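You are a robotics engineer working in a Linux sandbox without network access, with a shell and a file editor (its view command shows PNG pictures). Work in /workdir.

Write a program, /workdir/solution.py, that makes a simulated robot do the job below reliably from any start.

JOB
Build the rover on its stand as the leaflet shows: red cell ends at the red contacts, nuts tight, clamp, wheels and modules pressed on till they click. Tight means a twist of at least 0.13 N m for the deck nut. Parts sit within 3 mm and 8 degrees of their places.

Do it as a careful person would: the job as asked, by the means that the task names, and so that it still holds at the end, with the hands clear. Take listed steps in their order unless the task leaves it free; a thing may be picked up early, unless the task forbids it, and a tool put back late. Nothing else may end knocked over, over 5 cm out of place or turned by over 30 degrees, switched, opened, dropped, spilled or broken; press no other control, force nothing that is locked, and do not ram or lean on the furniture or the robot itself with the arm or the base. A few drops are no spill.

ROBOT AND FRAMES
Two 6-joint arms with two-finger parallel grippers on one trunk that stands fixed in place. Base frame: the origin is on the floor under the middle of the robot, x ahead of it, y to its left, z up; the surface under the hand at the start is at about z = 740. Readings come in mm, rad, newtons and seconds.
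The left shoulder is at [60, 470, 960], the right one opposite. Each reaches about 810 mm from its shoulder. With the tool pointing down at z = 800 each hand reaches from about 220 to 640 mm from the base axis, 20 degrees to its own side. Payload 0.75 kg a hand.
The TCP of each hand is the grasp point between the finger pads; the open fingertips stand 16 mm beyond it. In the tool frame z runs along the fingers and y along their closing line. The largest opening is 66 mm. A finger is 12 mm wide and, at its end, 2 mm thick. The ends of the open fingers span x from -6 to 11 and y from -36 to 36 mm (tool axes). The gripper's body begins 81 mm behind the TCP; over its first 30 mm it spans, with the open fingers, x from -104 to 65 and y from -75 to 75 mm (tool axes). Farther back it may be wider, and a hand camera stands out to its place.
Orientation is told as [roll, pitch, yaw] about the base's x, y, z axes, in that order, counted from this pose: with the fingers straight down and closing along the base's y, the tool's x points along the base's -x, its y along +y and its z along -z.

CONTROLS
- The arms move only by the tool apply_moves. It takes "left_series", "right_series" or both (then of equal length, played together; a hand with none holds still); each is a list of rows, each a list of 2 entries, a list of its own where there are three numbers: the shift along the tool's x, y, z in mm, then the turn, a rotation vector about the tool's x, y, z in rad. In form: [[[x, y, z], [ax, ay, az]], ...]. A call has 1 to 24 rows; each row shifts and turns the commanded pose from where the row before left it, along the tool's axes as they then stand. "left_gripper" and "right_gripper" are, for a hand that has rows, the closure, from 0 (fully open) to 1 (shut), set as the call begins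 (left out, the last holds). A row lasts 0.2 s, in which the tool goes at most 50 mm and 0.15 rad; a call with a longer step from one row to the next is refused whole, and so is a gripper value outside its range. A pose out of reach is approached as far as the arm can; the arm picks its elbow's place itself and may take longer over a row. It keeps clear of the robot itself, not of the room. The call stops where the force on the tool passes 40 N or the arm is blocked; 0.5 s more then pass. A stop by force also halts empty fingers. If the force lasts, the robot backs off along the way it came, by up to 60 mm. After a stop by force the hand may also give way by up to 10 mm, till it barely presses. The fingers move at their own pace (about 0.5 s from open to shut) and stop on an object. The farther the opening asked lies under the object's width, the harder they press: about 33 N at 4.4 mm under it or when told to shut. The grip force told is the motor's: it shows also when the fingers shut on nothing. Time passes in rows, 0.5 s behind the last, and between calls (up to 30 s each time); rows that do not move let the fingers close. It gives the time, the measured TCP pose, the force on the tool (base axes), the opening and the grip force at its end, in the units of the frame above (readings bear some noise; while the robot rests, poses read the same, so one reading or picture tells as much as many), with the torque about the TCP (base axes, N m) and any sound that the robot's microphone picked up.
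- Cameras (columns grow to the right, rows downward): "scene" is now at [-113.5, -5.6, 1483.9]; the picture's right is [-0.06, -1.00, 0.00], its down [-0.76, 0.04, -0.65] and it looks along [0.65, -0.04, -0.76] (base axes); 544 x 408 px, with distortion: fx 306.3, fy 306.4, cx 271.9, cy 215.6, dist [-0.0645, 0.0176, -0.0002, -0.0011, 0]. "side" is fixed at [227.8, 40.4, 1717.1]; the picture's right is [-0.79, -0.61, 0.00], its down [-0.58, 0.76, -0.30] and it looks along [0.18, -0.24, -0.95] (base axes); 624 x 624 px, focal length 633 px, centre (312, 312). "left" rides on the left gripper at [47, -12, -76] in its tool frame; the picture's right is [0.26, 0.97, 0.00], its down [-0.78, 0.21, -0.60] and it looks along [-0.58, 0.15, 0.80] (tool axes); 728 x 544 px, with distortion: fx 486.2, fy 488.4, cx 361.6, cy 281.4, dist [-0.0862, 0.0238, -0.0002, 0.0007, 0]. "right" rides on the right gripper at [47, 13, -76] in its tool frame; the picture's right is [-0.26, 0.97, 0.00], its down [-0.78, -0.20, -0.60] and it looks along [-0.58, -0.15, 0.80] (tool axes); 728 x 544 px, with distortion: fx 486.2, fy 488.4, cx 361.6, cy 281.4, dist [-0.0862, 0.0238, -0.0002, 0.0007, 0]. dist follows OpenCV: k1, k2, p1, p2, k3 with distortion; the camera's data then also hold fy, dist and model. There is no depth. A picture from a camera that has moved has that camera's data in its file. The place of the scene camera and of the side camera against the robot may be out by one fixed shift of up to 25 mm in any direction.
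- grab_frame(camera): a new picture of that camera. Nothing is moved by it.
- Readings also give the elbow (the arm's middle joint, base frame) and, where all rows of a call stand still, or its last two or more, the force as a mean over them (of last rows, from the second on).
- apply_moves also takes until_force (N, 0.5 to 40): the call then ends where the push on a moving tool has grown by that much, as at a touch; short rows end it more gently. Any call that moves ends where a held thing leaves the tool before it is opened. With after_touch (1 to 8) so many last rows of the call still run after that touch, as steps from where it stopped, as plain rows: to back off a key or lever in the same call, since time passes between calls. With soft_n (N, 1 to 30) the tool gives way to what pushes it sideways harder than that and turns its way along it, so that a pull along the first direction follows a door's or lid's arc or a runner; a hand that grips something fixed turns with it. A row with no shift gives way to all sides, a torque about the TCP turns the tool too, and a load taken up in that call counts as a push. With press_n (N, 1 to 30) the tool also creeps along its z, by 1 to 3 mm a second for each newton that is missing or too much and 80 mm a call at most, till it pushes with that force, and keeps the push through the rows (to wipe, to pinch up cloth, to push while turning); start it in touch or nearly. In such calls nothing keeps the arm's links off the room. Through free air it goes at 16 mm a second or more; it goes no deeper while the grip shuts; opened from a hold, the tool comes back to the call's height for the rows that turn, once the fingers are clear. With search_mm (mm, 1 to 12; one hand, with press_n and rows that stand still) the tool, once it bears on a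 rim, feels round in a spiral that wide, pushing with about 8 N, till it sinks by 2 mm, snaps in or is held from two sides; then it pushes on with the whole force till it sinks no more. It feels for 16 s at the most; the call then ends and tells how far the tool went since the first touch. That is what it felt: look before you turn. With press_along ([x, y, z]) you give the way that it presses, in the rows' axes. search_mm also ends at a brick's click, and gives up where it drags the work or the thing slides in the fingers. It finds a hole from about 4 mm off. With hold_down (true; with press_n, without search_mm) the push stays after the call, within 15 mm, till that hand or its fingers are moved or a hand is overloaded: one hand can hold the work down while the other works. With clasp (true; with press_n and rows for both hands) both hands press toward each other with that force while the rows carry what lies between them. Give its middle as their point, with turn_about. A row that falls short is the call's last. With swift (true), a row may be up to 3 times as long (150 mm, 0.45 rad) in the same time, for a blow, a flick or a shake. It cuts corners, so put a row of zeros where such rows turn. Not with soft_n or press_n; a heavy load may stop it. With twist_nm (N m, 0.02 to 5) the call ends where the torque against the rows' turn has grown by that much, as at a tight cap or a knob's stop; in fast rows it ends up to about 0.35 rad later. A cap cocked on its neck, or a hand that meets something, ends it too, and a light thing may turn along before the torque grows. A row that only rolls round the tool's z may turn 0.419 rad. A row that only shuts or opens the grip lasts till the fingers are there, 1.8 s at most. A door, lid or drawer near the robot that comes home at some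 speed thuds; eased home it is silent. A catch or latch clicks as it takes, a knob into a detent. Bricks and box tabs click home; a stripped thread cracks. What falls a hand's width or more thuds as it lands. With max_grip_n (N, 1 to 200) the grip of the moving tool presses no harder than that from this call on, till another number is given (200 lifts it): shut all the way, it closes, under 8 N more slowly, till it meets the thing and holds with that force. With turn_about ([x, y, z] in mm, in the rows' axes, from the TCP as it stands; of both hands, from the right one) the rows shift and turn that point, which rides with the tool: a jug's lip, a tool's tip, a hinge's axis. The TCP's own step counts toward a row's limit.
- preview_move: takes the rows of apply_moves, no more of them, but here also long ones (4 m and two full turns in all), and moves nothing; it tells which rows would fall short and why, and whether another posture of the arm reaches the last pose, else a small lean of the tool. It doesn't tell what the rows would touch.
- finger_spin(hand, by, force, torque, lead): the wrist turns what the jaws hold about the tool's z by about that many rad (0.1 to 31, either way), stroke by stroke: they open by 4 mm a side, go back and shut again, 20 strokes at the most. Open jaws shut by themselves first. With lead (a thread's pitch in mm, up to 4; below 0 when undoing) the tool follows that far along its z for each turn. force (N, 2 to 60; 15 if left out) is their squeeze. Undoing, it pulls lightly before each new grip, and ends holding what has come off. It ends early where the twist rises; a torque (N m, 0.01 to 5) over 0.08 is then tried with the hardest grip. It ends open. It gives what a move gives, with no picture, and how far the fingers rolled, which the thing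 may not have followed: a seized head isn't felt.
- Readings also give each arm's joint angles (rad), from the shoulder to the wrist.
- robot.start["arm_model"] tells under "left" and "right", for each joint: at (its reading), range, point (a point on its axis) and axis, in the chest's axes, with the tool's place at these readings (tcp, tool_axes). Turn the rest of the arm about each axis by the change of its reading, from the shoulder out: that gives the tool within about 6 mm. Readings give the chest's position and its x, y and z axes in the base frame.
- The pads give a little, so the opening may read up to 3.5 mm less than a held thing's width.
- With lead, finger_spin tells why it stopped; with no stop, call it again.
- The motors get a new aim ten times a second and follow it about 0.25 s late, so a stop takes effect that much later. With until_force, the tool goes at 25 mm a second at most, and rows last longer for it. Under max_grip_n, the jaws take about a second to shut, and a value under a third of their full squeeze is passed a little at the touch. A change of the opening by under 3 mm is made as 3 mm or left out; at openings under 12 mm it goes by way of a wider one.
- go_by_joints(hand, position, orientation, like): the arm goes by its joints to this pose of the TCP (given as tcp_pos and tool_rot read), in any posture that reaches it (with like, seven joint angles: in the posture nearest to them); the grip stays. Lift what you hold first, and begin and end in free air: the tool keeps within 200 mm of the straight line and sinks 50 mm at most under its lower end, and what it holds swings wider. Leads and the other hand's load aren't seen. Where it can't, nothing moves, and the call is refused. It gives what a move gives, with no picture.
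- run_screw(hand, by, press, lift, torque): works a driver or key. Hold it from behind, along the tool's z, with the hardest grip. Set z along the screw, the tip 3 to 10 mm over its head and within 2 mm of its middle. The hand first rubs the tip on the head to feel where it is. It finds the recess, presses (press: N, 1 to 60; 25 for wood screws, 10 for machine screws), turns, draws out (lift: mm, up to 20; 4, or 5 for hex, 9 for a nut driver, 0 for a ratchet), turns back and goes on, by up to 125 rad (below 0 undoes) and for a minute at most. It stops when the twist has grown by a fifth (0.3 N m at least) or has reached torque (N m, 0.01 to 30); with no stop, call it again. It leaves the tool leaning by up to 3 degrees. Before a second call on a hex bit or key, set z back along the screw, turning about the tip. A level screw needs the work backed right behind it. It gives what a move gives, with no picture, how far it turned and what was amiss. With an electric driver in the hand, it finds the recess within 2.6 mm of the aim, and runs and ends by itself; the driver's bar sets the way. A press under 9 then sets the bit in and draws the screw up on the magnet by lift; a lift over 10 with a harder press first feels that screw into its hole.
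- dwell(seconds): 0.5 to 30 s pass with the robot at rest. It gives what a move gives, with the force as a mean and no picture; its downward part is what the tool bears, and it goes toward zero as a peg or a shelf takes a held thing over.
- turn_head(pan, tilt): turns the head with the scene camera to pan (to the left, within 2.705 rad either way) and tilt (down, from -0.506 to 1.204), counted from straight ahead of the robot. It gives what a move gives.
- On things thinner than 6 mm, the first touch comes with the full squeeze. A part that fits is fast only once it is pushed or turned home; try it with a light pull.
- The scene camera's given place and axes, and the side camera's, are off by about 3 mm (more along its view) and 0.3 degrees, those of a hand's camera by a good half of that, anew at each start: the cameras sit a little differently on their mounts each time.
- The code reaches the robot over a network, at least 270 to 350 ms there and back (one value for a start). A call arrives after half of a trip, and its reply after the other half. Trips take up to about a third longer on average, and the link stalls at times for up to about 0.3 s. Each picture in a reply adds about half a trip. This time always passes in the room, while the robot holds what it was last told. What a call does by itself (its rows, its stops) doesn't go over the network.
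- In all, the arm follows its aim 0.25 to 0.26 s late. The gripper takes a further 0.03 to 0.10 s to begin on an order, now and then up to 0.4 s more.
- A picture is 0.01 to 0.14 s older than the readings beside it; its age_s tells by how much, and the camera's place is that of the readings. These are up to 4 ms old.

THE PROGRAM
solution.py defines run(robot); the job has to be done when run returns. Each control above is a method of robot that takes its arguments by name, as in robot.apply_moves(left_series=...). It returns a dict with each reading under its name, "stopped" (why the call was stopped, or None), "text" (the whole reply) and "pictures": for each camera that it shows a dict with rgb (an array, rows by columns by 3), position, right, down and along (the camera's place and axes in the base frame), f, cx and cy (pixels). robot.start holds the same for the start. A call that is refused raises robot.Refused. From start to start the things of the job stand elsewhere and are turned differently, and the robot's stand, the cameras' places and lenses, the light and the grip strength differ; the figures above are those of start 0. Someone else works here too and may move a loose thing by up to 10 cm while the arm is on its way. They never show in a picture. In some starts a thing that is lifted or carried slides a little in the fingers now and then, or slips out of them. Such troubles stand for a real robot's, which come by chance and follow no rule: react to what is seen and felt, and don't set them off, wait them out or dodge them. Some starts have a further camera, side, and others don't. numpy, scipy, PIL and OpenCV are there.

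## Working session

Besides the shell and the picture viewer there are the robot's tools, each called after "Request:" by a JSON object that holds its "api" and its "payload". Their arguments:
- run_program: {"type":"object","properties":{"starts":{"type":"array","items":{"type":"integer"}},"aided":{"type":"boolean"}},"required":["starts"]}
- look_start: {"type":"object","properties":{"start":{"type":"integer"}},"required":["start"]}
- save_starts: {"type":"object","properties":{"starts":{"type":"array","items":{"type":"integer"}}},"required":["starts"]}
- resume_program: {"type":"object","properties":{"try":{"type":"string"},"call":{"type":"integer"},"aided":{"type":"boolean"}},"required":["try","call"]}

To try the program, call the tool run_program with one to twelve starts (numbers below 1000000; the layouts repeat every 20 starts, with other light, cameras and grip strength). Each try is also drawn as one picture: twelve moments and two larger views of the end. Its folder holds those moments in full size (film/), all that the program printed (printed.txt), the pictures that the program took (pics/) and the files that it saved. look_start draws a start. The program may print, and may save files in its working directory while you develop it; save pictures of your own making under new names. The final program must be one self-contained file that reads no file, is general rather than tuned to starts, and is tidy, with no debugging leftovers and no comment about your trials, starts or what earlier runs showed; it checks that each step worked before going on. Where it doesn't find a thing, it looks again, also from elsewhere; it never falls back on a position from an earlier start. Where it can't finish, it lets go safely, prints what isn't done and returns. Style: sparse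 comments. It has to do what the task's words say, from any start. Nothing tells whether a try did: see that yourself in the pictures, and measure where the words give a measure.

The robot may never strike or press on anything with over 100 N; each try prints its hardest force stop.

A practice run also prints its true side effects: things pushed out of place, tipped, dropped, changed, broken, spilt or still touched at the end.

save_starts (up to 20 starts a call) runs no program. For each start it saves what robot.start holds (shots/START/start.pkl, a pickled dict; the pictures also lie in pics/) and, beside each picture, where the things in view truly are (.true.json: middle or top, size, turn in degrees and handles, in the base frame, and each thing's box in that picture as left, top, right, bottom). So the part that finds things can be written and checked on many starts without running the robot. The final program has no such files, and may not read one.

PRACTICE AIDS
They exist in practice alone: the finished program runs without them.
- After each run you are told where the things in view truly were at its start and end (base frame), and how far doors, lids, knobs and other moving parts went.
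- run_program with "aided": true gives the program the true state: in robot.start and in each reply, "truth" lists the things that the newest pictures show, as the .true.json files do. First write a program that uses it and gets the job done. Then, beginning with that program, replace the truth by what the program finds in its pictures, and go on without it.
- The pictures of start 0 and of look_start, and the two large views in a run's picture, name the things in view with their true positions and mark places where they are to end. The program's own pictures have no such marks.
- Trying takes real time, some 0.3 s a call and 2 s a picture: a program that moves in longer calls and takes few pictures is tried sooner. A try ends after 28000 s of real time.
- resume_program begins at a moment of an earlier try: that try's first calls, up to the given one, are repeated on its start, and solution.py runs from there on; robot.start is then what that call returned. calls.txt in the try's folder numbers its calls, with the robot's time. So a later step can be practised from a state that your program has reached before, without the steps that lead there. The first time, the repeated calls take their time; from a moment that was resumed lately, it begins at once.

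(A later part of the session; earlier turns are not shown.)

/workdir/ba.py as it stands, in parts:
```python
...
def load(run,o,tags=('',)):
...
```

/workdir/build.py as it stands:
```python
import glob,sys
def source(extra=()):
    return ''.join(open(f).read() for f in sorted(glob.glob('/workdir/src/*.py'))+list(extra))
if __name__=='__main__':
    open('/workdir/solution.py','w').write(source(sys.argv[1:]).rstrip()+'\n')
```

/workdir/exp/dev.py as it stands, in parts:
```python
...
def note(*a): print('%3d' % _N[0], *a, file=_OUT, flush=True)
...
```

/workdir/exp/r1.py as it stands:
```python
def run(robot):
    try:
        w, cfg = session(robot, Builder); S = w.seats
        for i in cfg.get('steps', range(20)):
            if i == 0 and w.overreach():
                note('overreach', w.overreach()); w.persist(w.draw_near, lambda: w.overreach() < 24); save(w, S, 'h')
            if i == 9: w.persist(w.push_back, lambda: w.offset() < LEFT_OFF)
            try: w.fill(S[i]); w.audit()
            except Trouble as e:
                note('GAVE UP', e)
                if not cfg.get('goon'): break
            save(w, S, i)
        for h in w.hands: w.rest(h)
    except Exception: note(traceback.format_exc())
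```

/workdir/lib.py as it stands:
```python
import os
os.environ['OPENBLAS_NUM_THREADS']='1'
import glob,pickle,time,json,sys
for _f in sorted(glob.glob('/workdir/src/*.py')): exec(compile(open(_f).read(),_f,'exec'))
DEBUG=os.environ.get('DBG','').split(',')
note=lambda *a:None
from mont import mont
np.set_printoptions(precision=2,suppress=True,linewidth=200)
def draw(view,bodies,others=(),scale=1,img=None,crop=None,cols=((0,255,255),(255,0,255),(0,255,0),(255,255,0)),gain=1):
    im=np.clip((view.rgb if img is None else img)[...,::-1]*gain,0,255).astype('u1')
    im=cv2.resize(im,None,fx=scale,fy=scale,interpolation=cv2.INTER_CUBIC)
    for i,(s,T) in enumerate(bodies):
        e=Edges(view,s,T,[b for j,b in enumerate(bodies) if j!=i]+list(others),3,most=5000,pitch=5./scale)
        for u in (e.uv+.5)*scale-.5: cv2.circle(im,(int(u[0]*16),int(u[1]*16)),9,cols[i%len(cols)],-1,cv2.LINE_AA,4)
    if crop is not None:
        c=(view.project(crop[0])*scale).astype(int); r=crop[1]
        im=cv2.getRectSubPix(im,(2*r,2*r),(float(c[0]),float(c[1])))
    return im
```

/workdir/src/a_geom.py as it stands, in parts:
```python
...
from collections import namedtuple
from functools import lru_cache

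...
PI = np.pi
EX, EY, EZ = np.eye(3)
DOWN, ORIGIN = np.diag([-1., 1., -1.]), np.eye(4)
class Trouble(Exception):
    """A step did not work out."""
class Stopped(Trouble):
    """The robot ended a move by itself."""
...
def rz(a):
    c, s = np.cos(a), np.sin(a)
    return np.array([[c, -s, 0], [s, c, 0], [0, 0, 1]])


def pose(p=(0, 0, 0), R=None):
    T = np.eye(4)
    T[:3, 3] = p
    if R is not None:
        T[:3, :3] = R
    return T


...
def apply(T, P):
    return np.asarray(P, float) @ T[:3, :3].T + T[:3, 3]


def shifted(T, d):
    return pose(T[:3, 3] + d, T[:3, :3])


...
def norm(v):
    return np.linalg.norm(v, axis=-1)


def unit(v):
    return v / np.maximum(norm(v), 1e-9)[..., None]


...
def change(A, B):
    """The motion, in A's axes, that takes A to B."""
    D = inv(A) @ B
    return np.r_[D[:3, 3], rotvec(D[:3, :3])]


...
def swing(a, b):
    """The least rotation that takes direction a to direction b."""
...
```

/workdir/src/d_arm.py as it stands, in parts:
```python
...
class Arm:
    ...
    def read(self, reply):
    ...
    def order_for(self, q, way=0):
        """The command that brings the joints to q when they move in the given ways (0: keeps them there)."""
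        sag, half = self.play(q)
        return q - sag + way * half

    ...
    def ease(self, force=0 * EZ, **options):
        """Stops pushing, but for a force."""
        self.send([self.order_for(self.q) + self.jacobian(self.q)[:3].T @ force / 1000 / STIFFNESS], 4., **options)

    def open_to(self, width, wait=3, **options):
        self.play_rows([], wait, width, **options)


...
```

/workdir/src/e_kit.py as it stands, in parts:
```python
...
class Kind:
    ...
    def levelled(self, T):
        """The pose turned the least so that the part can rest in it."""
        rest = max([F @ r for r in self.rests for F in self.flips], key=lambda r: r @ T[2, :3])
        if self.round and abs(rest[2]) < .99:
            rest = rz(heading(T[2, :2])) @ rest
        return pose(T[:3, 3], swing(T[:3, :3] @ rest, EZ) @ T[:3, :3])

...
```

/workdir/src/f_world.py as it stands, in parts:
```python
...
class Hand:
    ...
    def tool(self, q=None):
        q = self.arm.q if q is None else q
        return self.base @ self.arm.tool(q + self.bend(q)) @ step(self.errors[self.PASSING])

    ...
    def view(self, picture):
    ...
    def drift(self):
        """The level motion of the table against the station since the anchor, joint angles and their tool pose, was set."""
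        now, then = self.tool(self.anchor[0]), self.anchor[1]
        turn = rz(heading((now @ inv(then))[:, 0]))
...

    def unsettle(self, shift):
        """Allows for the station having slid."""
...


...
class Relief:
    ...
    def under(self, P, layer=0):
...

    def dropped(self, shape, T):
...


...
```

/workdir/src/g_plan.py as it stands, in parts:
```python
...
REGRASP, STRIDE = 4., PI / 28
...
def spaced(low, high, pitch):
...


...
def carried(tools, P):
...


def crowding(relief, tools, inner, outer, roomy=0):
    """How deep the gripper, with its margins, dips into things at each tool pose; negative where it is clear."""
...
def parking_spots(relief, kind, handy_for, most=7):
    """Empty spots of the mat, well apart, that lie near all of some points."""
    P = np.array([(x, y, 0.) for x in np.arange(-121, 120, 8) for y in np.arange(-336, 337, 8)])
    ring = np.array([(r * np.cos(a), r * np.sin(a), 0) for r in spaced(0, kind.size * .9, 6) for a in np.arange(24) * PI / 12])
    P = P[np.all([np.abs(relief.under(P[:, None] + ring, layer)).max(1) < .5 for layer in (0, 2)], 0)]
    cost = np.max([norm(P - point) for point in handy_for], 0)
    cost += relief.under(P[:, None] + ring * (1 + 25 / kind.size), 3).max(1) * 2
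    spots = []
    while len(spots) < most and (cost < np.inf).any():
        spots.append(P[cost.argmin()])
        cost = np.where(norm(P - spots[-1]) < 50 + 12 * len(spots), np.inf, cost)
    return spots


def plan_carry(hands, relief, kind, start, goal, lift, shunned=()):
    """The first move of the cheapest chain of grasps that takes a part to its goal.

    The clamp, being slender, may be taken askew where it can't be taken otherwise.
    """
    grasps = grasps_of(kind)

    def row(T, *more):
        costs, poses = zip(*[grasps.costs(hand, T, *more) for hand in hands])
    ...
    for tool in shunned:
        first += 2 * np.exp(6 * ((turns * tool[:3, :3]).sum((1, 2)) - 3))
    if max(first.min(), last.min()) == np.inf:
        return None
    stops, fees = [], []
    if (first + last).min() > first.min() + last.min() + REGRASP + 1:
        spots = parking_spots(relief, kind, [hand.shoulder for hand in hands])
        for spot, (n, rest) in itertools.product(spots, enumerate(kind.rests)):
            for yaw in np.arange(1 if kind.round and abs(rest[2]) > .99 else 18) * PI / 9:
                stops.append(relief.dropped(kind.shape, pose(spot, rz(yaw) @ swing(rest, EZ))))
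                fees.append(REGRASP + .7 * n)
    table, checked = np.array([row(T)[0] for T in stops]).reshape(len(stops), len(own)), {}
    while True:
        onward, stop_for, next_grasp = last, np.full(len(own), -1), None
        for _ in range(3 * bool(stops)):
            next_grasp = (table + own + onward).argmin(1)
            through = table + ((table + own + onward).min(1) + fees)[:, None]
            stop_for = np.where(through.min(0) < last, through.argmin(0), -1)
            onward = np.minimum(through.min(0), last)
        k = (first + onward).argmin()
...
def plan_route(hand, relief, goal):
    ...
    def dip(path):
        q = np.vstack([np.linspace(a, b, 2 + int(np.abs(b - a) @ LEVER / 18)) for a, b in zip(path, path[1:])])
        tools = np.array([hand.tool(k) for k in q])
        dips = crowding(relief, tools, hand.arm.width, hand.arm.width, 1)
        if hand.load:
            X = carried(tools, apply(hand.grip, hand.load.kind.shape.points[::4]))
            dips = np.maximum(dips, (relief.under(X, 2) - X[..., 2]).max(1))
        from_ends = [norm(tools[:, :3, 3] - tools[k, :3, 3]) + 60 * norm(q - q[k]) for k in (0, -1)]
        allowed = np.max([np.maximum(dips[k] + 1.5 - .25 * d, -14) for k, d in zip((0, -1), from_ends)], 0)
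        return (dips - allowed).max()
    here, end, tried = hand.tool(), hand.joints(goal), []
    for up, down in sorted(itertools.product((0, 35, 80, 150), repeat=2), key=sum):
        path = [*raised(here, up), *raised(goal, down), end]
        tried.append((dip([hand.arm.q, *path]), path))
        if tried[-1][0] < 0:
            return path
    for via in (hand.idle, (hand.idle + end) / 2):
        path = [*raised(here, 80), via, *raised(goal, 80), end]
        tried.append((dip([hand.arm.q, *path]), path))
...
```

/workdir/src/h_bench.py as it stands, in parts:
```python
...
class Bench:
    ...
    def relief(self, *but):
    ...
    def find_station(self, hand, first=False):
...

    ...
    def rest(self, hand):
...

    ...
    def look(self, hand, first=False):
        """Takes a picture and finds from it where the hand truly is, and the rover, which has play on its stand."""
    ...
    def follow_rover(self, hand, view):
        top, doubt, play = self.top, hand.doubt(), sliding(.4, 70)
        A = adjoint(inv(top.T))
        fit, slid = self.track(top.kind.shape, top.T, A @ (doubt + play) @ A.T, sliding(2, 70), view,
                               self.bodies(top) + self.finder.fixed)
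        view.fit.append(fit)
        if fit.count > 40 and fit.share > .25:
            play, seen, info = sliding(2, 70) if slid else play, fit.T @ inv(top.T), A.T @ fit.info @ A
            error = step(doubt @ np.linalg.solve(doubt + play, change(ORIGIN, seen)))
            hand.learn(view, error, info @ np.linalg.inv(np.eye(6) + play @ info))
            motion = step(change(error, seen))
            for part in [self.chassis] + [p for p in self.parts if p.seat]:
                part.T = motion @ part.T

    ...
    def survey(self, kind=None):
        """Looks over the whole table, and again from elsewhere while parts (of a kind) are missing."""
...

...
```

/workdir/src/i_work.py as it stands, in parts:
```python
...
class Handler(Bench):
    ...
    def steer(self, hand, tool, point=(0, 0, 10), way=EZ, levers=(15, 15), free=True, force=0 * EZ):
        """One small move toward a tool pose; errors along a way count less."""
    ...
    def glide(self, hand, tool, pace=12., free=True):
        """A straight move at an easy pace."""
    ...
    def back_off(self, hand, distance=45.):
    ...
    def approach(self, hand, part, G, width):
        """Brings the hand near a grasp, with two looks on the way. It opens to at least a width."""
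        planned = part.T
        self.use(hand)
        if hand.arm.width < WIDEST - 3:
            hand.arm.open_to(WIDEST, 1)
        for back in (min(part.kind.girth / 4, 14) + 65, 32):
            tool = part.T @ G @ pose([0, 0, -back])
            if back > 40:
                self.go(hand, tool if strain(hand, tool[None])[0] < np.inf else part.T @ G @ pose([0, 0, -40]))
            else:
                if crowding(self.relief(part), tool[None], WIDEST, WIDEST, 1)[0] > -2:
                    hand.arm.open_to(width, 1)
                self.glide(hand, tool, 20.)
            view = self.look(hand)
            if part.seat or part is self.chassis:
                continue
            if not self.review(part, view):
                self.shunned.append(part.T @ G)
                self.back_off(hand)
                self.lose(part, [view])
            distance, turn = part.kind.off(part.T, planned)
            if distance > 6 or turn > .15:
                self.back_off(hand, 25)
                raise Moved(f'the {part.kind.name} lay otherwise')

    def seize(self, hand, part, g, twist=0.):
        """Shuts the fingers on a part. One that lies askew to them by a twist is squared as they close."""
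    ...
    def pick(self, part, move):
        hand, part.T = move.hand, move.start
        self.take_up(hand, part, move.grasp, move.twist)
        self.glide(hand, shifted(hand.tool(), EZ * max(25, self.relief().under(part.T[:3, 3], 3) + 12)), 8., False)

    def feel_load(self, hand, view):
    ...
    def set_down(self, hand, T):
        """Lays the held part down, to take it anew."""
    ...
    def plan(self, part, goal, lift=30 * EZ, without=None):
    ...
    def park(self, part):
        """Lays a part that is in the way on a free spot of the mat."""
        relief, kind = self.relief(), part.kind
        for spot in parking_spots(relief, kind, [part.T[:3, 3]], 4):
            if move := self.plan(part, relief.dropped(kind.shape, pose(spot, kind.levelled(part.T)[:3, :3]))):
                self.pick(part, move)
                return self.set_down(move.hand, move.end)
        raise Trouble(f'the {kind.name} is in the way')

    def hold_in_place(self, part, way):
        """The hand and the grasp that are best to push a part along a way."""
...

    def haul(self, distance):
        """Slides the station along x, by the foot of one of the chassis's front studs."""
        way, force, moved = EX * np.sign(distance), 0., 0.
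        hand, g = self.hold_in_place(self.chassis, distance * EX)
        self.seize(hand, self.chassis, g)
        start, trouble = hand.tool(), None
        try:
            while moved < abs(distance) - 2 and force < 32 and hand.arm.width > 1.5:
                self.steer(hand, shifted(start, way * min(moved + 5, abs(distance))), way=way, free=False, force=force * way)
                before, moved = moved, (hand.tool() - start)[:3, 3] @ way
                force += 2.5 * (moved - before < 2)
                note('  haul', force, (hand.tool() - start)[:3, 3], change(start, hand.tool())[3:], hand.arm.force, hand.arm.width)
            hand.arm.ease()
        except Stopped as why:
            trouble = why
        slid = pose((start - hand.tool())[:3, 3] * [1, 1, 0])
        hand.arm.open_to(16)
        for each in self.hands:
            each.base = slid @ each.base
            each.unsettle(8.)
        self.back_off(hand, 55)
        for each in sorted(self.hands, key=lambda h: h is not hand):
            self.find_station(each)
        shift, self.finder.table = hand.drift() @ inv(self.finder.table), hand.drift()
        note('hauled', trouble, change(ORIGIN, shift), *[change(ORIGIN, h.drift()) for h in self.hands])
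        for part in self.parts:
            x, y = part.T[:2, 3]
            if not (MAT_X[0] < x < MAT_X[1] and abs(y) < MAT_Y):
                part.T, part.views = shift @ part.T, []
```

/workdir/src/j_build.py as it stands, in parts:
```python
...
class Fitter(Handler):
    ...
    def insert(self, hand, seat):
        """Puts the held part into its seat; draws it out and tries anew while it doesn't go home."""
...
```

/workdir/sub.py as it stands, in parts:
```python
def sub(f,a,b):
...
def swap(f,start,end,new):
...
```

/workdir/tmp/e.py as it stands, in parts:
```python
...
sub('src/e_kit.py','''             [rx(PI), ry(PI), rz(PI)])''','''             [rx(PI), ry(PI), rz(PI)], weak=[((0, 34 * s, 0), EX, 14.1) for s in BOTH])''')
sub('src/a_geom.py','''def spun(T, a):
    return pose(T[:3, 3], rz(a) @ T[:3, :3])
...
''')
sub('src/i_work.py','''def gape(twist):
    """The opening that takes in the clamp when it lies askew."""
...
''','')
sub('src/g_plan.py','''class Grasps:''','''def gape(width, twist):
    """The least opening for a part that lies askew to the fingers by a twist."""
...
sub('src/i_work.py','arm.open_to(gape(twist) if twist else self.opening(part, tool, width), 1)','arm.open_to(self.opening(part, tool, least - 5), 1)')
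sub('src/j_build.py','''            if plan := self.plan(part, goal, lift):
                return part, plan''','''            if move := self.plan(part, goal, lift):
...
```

View /workdir/tmp/m.png

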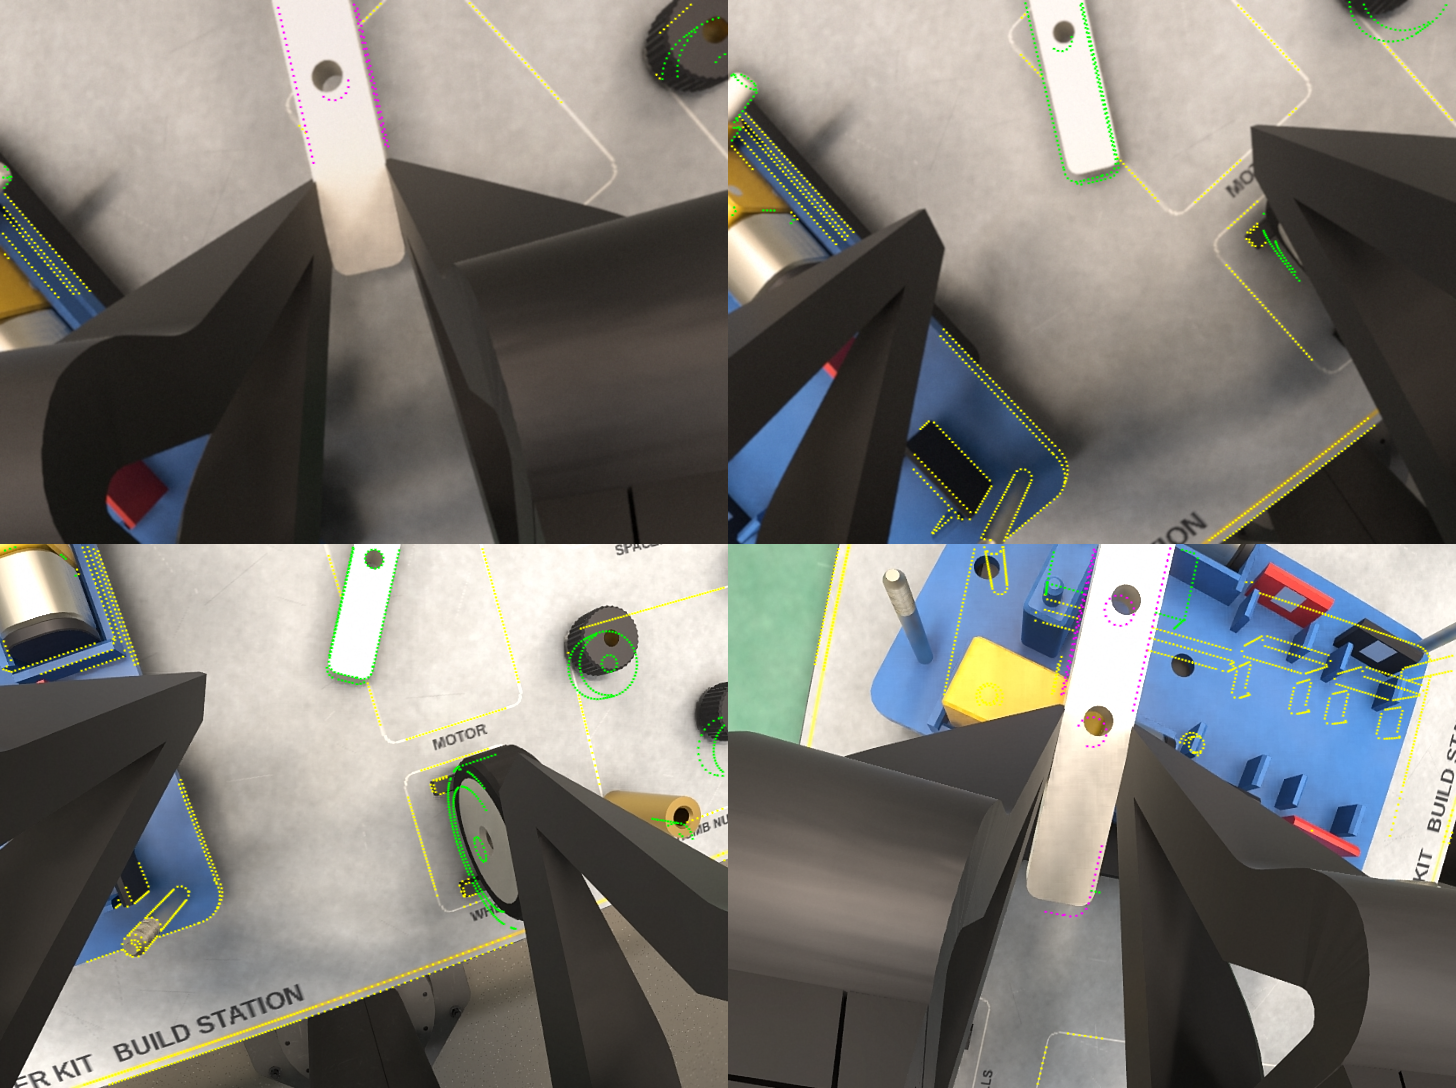

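```bash
cd /workdir && ./py show.py 028_start10 609 618 620 622 -c 2; sed -n '612,632p' runs/028_start10/calls.txt | tr '\n' ';'; ls runs/028_start10/film
```

```text
612 1050.0 s apply_moves;613 1051.3 s apply_moves;614 1052.6 s apply_moves;615 1054.5 s apply_moves;616 1056.2 s apply_moves;617 1057.5 s apply_moves;618 1057.9 s grab_frame;619 1059.7 s apply_moves;620 1060.1 s grab_frame;621 1062.3 s apply_moves;622 1062.7 s grab_frame;623 1065.0 s apply_moves;624 1066.2 s apply_moves;625 1067.7 s apply_moves;626 1069.0 s apply_moves;627 1070.3 s apply_moves;628 1072.2 s apply_moves;629 1074.1 s apply_moves;630 1075.9 s apply_moves;631 1076.3 s grab_frame;632 1077.9 s apply_moves;00_0s.png
01_53s.png
02_138s.png
03_225s.png
04_349s.png
05_535s.png
06_855s.png
07_1055s.png
08_1302s.png
09_1601s.png
10_1970s.png
11_2415s.png
```

View /workdir/tmp/m.png

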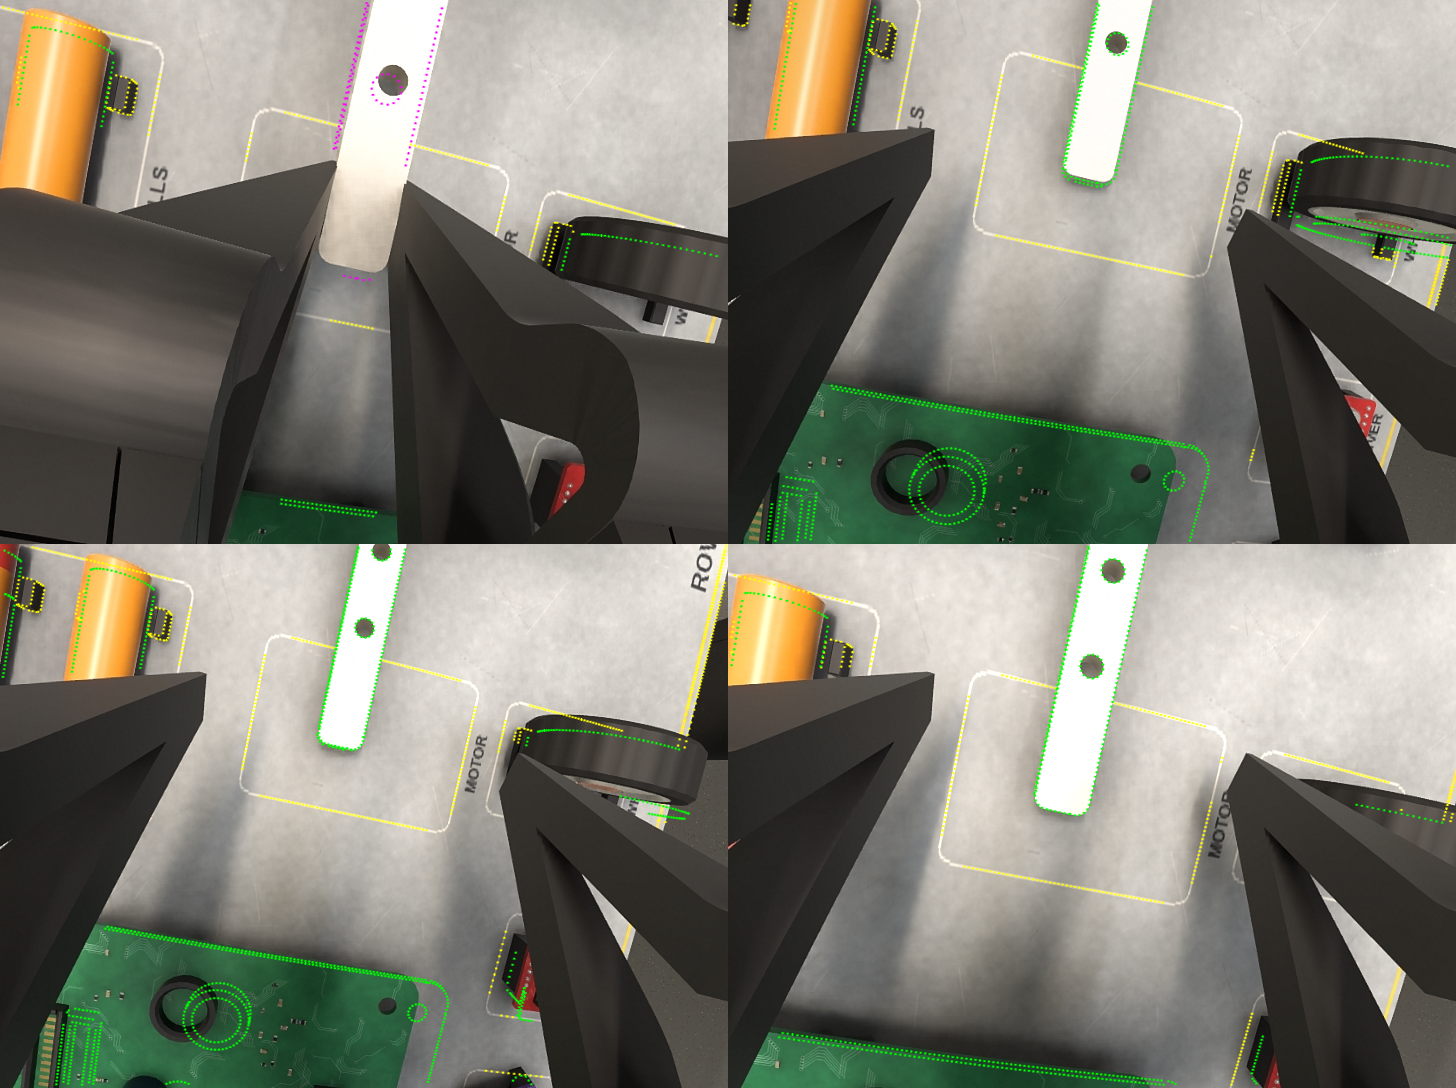

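```bash
cd /workdir && cat > tmp/e1.py <<'E'
from sub import *
g='src/g_plan.py'; i='src/i_work.py'; j='src/j_build.py'; h='src/h_bench.py'
sub(g,"for r in spaced(0, kind.size * .9, 6) for a in np.arange(24) * PI / 12])","for r in spaced(0, min(kind.size, 30), 6) for a in np.arange(24) * PI / 12])")
sub(g,"cost += relief.under(P[:, None] + ring * (1 + 25 / kind.size), 3).max(1) * 2","cost += relief.under(P[:, None] + unit(ring) * (kind.size + 20), 3).mean(1) * 4")
sub(g,"""def plan_carry(""",'''def laid(relief, kind, spot, turns):
    """The poses, of some turns, in which a part lies on a spot of the mat with room all round it."""
    poses = [relief.dropped(kind.shape, pose(spot, R)) for R in turns]
    return [T for T in poses if max(np.abs(relief.under(apply(T, kind.shape.points), k)).max() for k in (0, 3)) < .5]


def plan_carry(''')
swap(g,"            for yaw in np.arange(1 if kind.round and abs(rest[2]) > .99 else 18) * PI / 9:","    table, checked","""            yaws = np.arange(1 if kind.round and abs(rest[2]) > .99 else 18) * PI / 9
            stops += laid(relief, kind, spot, [rz(yaw) @ swing(rest, EZ) for yaw in yaws])
            fees += [REGRASP + .7 * n] * (len(stops) - len(fees))
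""")
swap(g,"        dips = crowding(relief, tools, hand.arm.width, hand.arm.width, 1)","    here, end, tried","""        dips = np.array([crowding(relief, tools, hand.arm.width, hand.arm.width, roomy) for roomy in (0, 1)])
        if hand.load:
            X = carried(tools, apply(hand.grip, hand.load.kind.shape.points[::4]))
            dips = np.maximum(dips, [(relief.under(X, layer) - X[..., 2]).max(1) for layer in (0, 3)])
        from_ends = [norm(tools[:, :3, 3] - tools[k, :3, 3]) + 60 * norm(q - q[k]) for k in (0, -1)]
        allowed = np.max([np.maximum(dips[:, [k]] + 1.5 - .25 * d, -14) for k, d in zip((0, -1), from_ends)], 0)
        return (dips - allowed).max()
""")
sub(i,"""        self.glide(hand, shifted(hand.tool(), EZ * max(25, self.relief().under(part.T[:3, 3], 3) + 12)), 8., False)
""","""        P = apply(part.T, part.kind.shape.points)
        self.glide(hand, shifted(hand.tool(), EZ * max(25, (self.relief().under(P, 3) - P[:, 2]).max() + 10)), 8., False)
""")
swap(i,"        for spot in parking_spots(relief, kind, [part.T[:3, 3]], 4):","        raise Trouble(f'the {kind.name} is in the way')","""        turns = [rz(yaw) @ kind.levelled(part.T)[:3, :3] for yaw in (0, .8, -.8, 1.6)]
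        for spot in parking_spots(relief, kind, [part.T[:3, 3]]):
            for T in laid(relief, kind, spot, turns)[:1]:
                if move := self.plan(part, T):
                    self.pick(part, move)
                    return self.set_down(move.hand, move.end)
""")
s=open(i).read(); s=s[:s.index("    def haul(self")]+'''    def haul(self, distance):
        """Slides the station along x, by the foot of one of the chassis's front studs."""
        way, force, off = EX * np.sign(distance), np.zeros(3), np.zeros(3)
        hand, g = self.hold_in_place(self.chassis, distance * EX)
        self.seize(hand, self.chassis, g)
        arm, start = hand.arm, hand.tool()
        with suppress(Stopped):
            while off @ way < abs(distance) - 2 and norm(force) < 65 and norm(arm.force) < 36 and arm.width > 1.5:
                self.steer(hand, shifted(start, way * min(off @ way + 5, abs(distance))), way=way, free=False, force=force)
                moved, off = (hand.tool() - start)[:3, 3] - off, (hand.tool() - start)[:3, 3]
                force += way * np.clip(3.5 - moved @ way, -1, 2.5) - EY * (.4 * off[1] + moved[1])
                note('  haul', force[:2], off, change(start, hand.tool())[3:], arm.force, arm.width, (arm.command - arm.order_for(arm.q)) * 1e3, arm.torque)
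            arm.ease()
        slid = pose((start - hand.tool())[:3, 3] * [1, 1, 0])
        arm.open_to(16)
        for each in self.hands:
            each.base = slid @ each.base
            each.unsettle(8.)
        self.back_off(hand, 55)
        for each in sorted(self.hands, key=lambda h: h is not hand):
            self.find_station(each)
        self.finder.table, self.parts = hand.drift(), [part for part in self.parts if part.seat]
        note('hauled', *[change(ORIGIN, h.drift()) for h in self.hands])
        self.survey()
'''
open(i,'w').write(s)
sub('src/a_geom.py',"from functools import","from contextlib import suppress\nfrom functools import")
sub(h,"        view.fit.append(fit)\n","        view.fit.append(fit)\n        view.amiss = fit.count > 150 and fit.share < .1\n")
sub(j,"""        view = self.look(hand)
        if seat.mark and""","""        view = self.look(hand)
        if view.amiss:
            raise Stopped('the rover is not seen on its stand')
        if seat.mark and""")
E
python3 - <<'E'
import sys; sys.path.insert(0,'/workdir'); exec(open('/workdir/tmp/e1.py').read())
E
./py tmp/plans.py 10 18 14 3 15 0 5
```

```text
  haul left [-73.05  50.52  41.27] [-0.   -0.34 -0.94] 0.1
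  back right [-73.05 -50.52  41.27] [-0.    0.34 -0.94] 0.1
10  d84  2    2    10+  1    0    2    2    2    4    0    1    0    1    4    0    1    7    2    1    8+  
  haul left [-73.05  50.52  41.27] [-0.   -0.34 -0.94] 0.1
  back left [-73.05  50.52  41.27] [-0.   -0.34 -0.94] 0.1
18  d88  2    2    10t  1    0    2    2    2    6+   0    4    0    1    6+   0    1    12+  2    10+  9+  
14  d0   4    1    15+t 1    0    1    1    3    5+   0    1    0    1    1    0    1    2    1    1    9+  
3   d0   3    1    10t  0    0    1    1    2    4+   0    0    0    1    1    0    0    1    1    8+   13++
15  d0   1    2    7t   0    0    2    2    0    1    0    0    0    0    1    0    0    1    1    1    8+  
0   d0   1    2    4    0    2    4    8+   0    11+  0    0    3    0    0    0    0    5+   3    1    10+ 
5   d0   1    3    3    0    0    3    4    1    2    0    0    0    0    1    0    0    6+   1    9+   8+  
```

```bash
cd /workdir
echo '{"steps":[0,1,2]}' > exp/cfg.json && python3 build.py exp/dev.py exp/r1.py
```

```text
(no output)
```

Request:
{"api": "run_program", "payload": {"starts": [10,18,13], "aided": true}}

```text
start 10: the program ran to its end; ended at 1399 s after 715 calls; force stops 0; side effects: none; picture: runs/029_start10/film.png
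truly, at the start (base frame, mm): gear motor middle [546.0, 159.0, 759.0], turned 167.0 degrees; rover cell middle [626.0, 160.0, 757.0], turned 9.0 degrees; gear motor middle [546.0, -139.0, 759.0], turned 13.0 degrees; rover cell middle [666.0, 160.0, 757.0], turned -171.0 degrees; deck spacer middle [667.0, -251.0, 765.0], turned 25.0 degrees; deck spacer middle [604.0, -348.0, 757.0], turned 156.0 degrees; deck spacer middle [455.0, -183.0, 765.0], turned 124.0 degrees; deck spacer middle [520.0, -312.0, 765.0], turned 27.0 degrees; rover deck middle [583.0, 285.0, 772.0], turned -90.0 degrees; rover wheel middle [472.0, 152.0, 774.0], turned 77.0 degrees; rover wheel middle [472.0, -132.0, 774.0], turned 104.0 degrees; motor clamp middle [633.0, -105.0, 753.0], turned -132.0 degrees; deck nut middle [514.0, -189.0, 754.0], turned 77.0 degrees; deck nut middle [525.0, -265.0, 754.0], turned 165.0 degrees; deck nut middle [472.0, -233.0, 754.0], turned -55.0 degrees; deck nut middle [449.0, -328.0, 754.0], turned -44.0 degrees
truly, at the end (base frame, mm): gear motor middle [490.0, 85.0, 783.0], turned 171.0 degrees; rover cell middle [525.0, 184.0, 757.0], turned -177.0 degrees; gear motor middle [496.0, -14.0, 783.0], turned 15.0 degrees; rover cell middle [562.0, 183.0, 757.0], turned 3.0 degrees; deck spacer middle [604.0, -223.0, 765.0], turned 32.0 degrees; deck spacer middle [604.0, -348.0, 757.0], turned 156.0 degrees; deck spacer middle [375.0, -166.0, 765.0], turned 132.0 degrees; deck spacer middle [452.0, -290.0, 765.0], turned 32.0 degrees; rover deck middle [496.0, 310.0, 772.0], turned -87.0 degrees; rover wheel middle [372.0, 170.0, 774.0], turned 112.0 degrees; rover wheel middle [386.0, -114.0, 774.0], turned 56.0 degrees; motor clamp middle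 [509.0, 36.0, 799.0], turned -87.0 degrees; deck nut middle [437.0, -168.0, 754.0], turned 83.0 degrees; deck nut middle [455.0, -243.0, 754.0], turned 171.0 degrees; deck nut middle [402.0, -216.0, 754.0], turned -49.0 degrees; deck nut middle [389.0, -313.0, 754.0], turned -38.0 degrees

start 18: the program ran to its end; ended at 1166 s after 632 calls; force stops 0; side effects: none; picture: runs/029_start18/film.png
truly, at the start (base frame, mm): gear motor middle [546.0, 159.0, 759.0], turned 167.0 degrees; rover cell middle [626.0, 160.0, 757.0], turned 13.0 degrees; gear motor middle [546.0, -139.0, 759.0], turned 13.0 degrees; rover cell middle [666.0, 160.0, 757.0], turned -167.0 degrees; deck spacer middle [549.0, -204.0, 765.0], turned 166.0 degrees; deck spacer middle [509.0, -303.0, 765.0], turned 92.0 degrees; deck spacer middle [584.0, -180.0, 765.0], turned 8.0 degrees; deck spacer middle [533.0, -365.0, 746.0], turned -179.0 degrees; rover deck middle [583.0, 285.0, 772.0], turned -90.0 degrees; rover wheel middle [472.0, 152.0, 774.0], turned 78.0 degrees; rover wheel middle [472.0, -132.0, 774.0], turned 103.0 degrees; motor clamp middle [669.0, -122.0, 753.0], turned 103.0 degrees; deck nut middle [512.0, -200.0, 754.0], turned -90.0 degrees; deck nut middle [512.0, -250.0, 754.0], turned -90.0 degrees; deck nut middle [464.0, -200.0, 754.0], turned -90.0 degrees; deck nut middle [464.0, -250.0, 754.0], turned -90.0 degrees
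truly, at the end (base frame, mm): gear motor middle [486.0, 83.0, 783.0], turned 172.0 degrees; rover cell middle [519.0, 182.0, 757.0], turned 178.0 degrees; gear motor middle [492.0, -15.0, 783.0], turned 15.0 degrees; rover cell middle [559.0, 181.0, 757.0], turned 3.0 degrees; deck spacer middle [466.0, -182.0, 765.0], turned 171.0 degrees; deck spacer middle [439.0, -284.0, 765.0], turned 101.0 degrees; deck spacer middle [498.0, -156.0, 765.0], turned 16.0 degrees; deck spacer middle [533.0, -365.0, 746.0], turned -180.0 degrees; rover deck middle [491.0, 308.0, 772.0], turned -87.0 degrees; rover wheel middle [366.0, 167.0, 774.0], turned 134.0 degrees; rover wheel middle [382.0, -116.0, 774.0], turned 47.0 degrees; motor clamp middle [505.0, 35.0, 799.0], turned 93.0 degrees; deck nut middle [433.0, -181.0, 754.0], turned -83.0 degrees; deck nut middle [440.0, -231.0, 754.0], turned -83.0 degrees; deck nut middle [388.0, -186.0, 754.0], turned -84.0 degrees; deck nut middle [394.0, -236.0, 754.0], turned -83.0 degrees
Once more: stopped in row 5 (left hand): the arm was blocked (hand on something outside); the commanded pose is now the measured one.
Once more: the motor was not where it should be.

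start 13: the program ran to its end; ended at 545 s after 298 calls; force stops 0; side effects: none; picture: runs/029_start13/film.png
truly, at the start (base frame, mm): gear motor middle [496.0, 109.0, 759.0], turned 167.0 degrees; rover cell middle [576.0, 110.0, 757.0], turned 19.0 degrees; gear motor middle [496.0, -189.0, 759.0], turned 12.0 degrees; rover cell middle [616.0, 110.0, 757.0], turned -161.0 degrees; deck spacer middle [576.0, -223.0, 765.0], turned 46.0 degrees; deck spacer middle [557.0, -449.0, 757.0], turned 92.0 degrees; deck spacer middle [471.0, -284.0, 765.0], turned 30.0 degrees; deck spacer middle [402.0, -334.0, 765.0], turned 174.0 degrees; rover deck middle [533.0, 235.0, 772.0], turned -90.0 degrees; rover wheel middle [422.0, 102.0, 774.0], turned 81.0 degrees; rover wheel middle [422.0, -182.0, 774.0], turned 100.0 degrees; motor clamp middle [610.0, -205.0, 753.0], turned -90.0 degrees; deck nut middle [462.0, -250.0, 754.0], turned -90.0 degrees; deck nut middle [506.0, -360.0, 754.0], turned -37.0 degrees; deck nut middle [389.0, -234.0, 754.0], turned -89.0 degrees; deck nut middle [386.0, -369.0, 754.0], turned -159.0 degrees
truly, at the end (base frame, mm): gear motor middle [511.0, 2.0, 783.0], turned 167.0 degrees; rover cell middle [552.0, 103.0, 757.0], turned 15.0 degrees; gear motor middle [509.0, -96.0, 783.0], turned 10.0 degrees; rover cell middle [592.0, 102.0, 757.0], turned -165.0 degrees; deck spacer middle [547.0, -230.0, 765.0], turned 45.0 degrees; deck spacer middle [557.0, -449.0, 757.0], turned 92.0 degrees; deck spacer middle [442.0, -288.0, 765.0], turned 30.0 degrees; deck spacer middle [372.0, -336.0, 765.0], turned 172.0 degrees; rover deck middle [516.0, 228.0, 772.0], turned -92.0 degrees; rover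 wheel middle [396.0, 98.0, 774.0], turned 76.0 degrees; rover wheel middle [391.0, -185.0, 774.0], turned 105.0 degrees; motor clamp middle [527.0, -47.0, 799.0], turned -92.0 degrees; deck nut middle [436.0, -254.0, 754.0], turned -91.0 degrees; deck nut middle [475.0, -364.0, 754.0], turned -41.0 degrees; deck nut middle [362.0, -236.0, 754.0], turned -90.0 degrees; deck nut middle [358.0, -371.0, 754.0], turned -160.0 degrees
```

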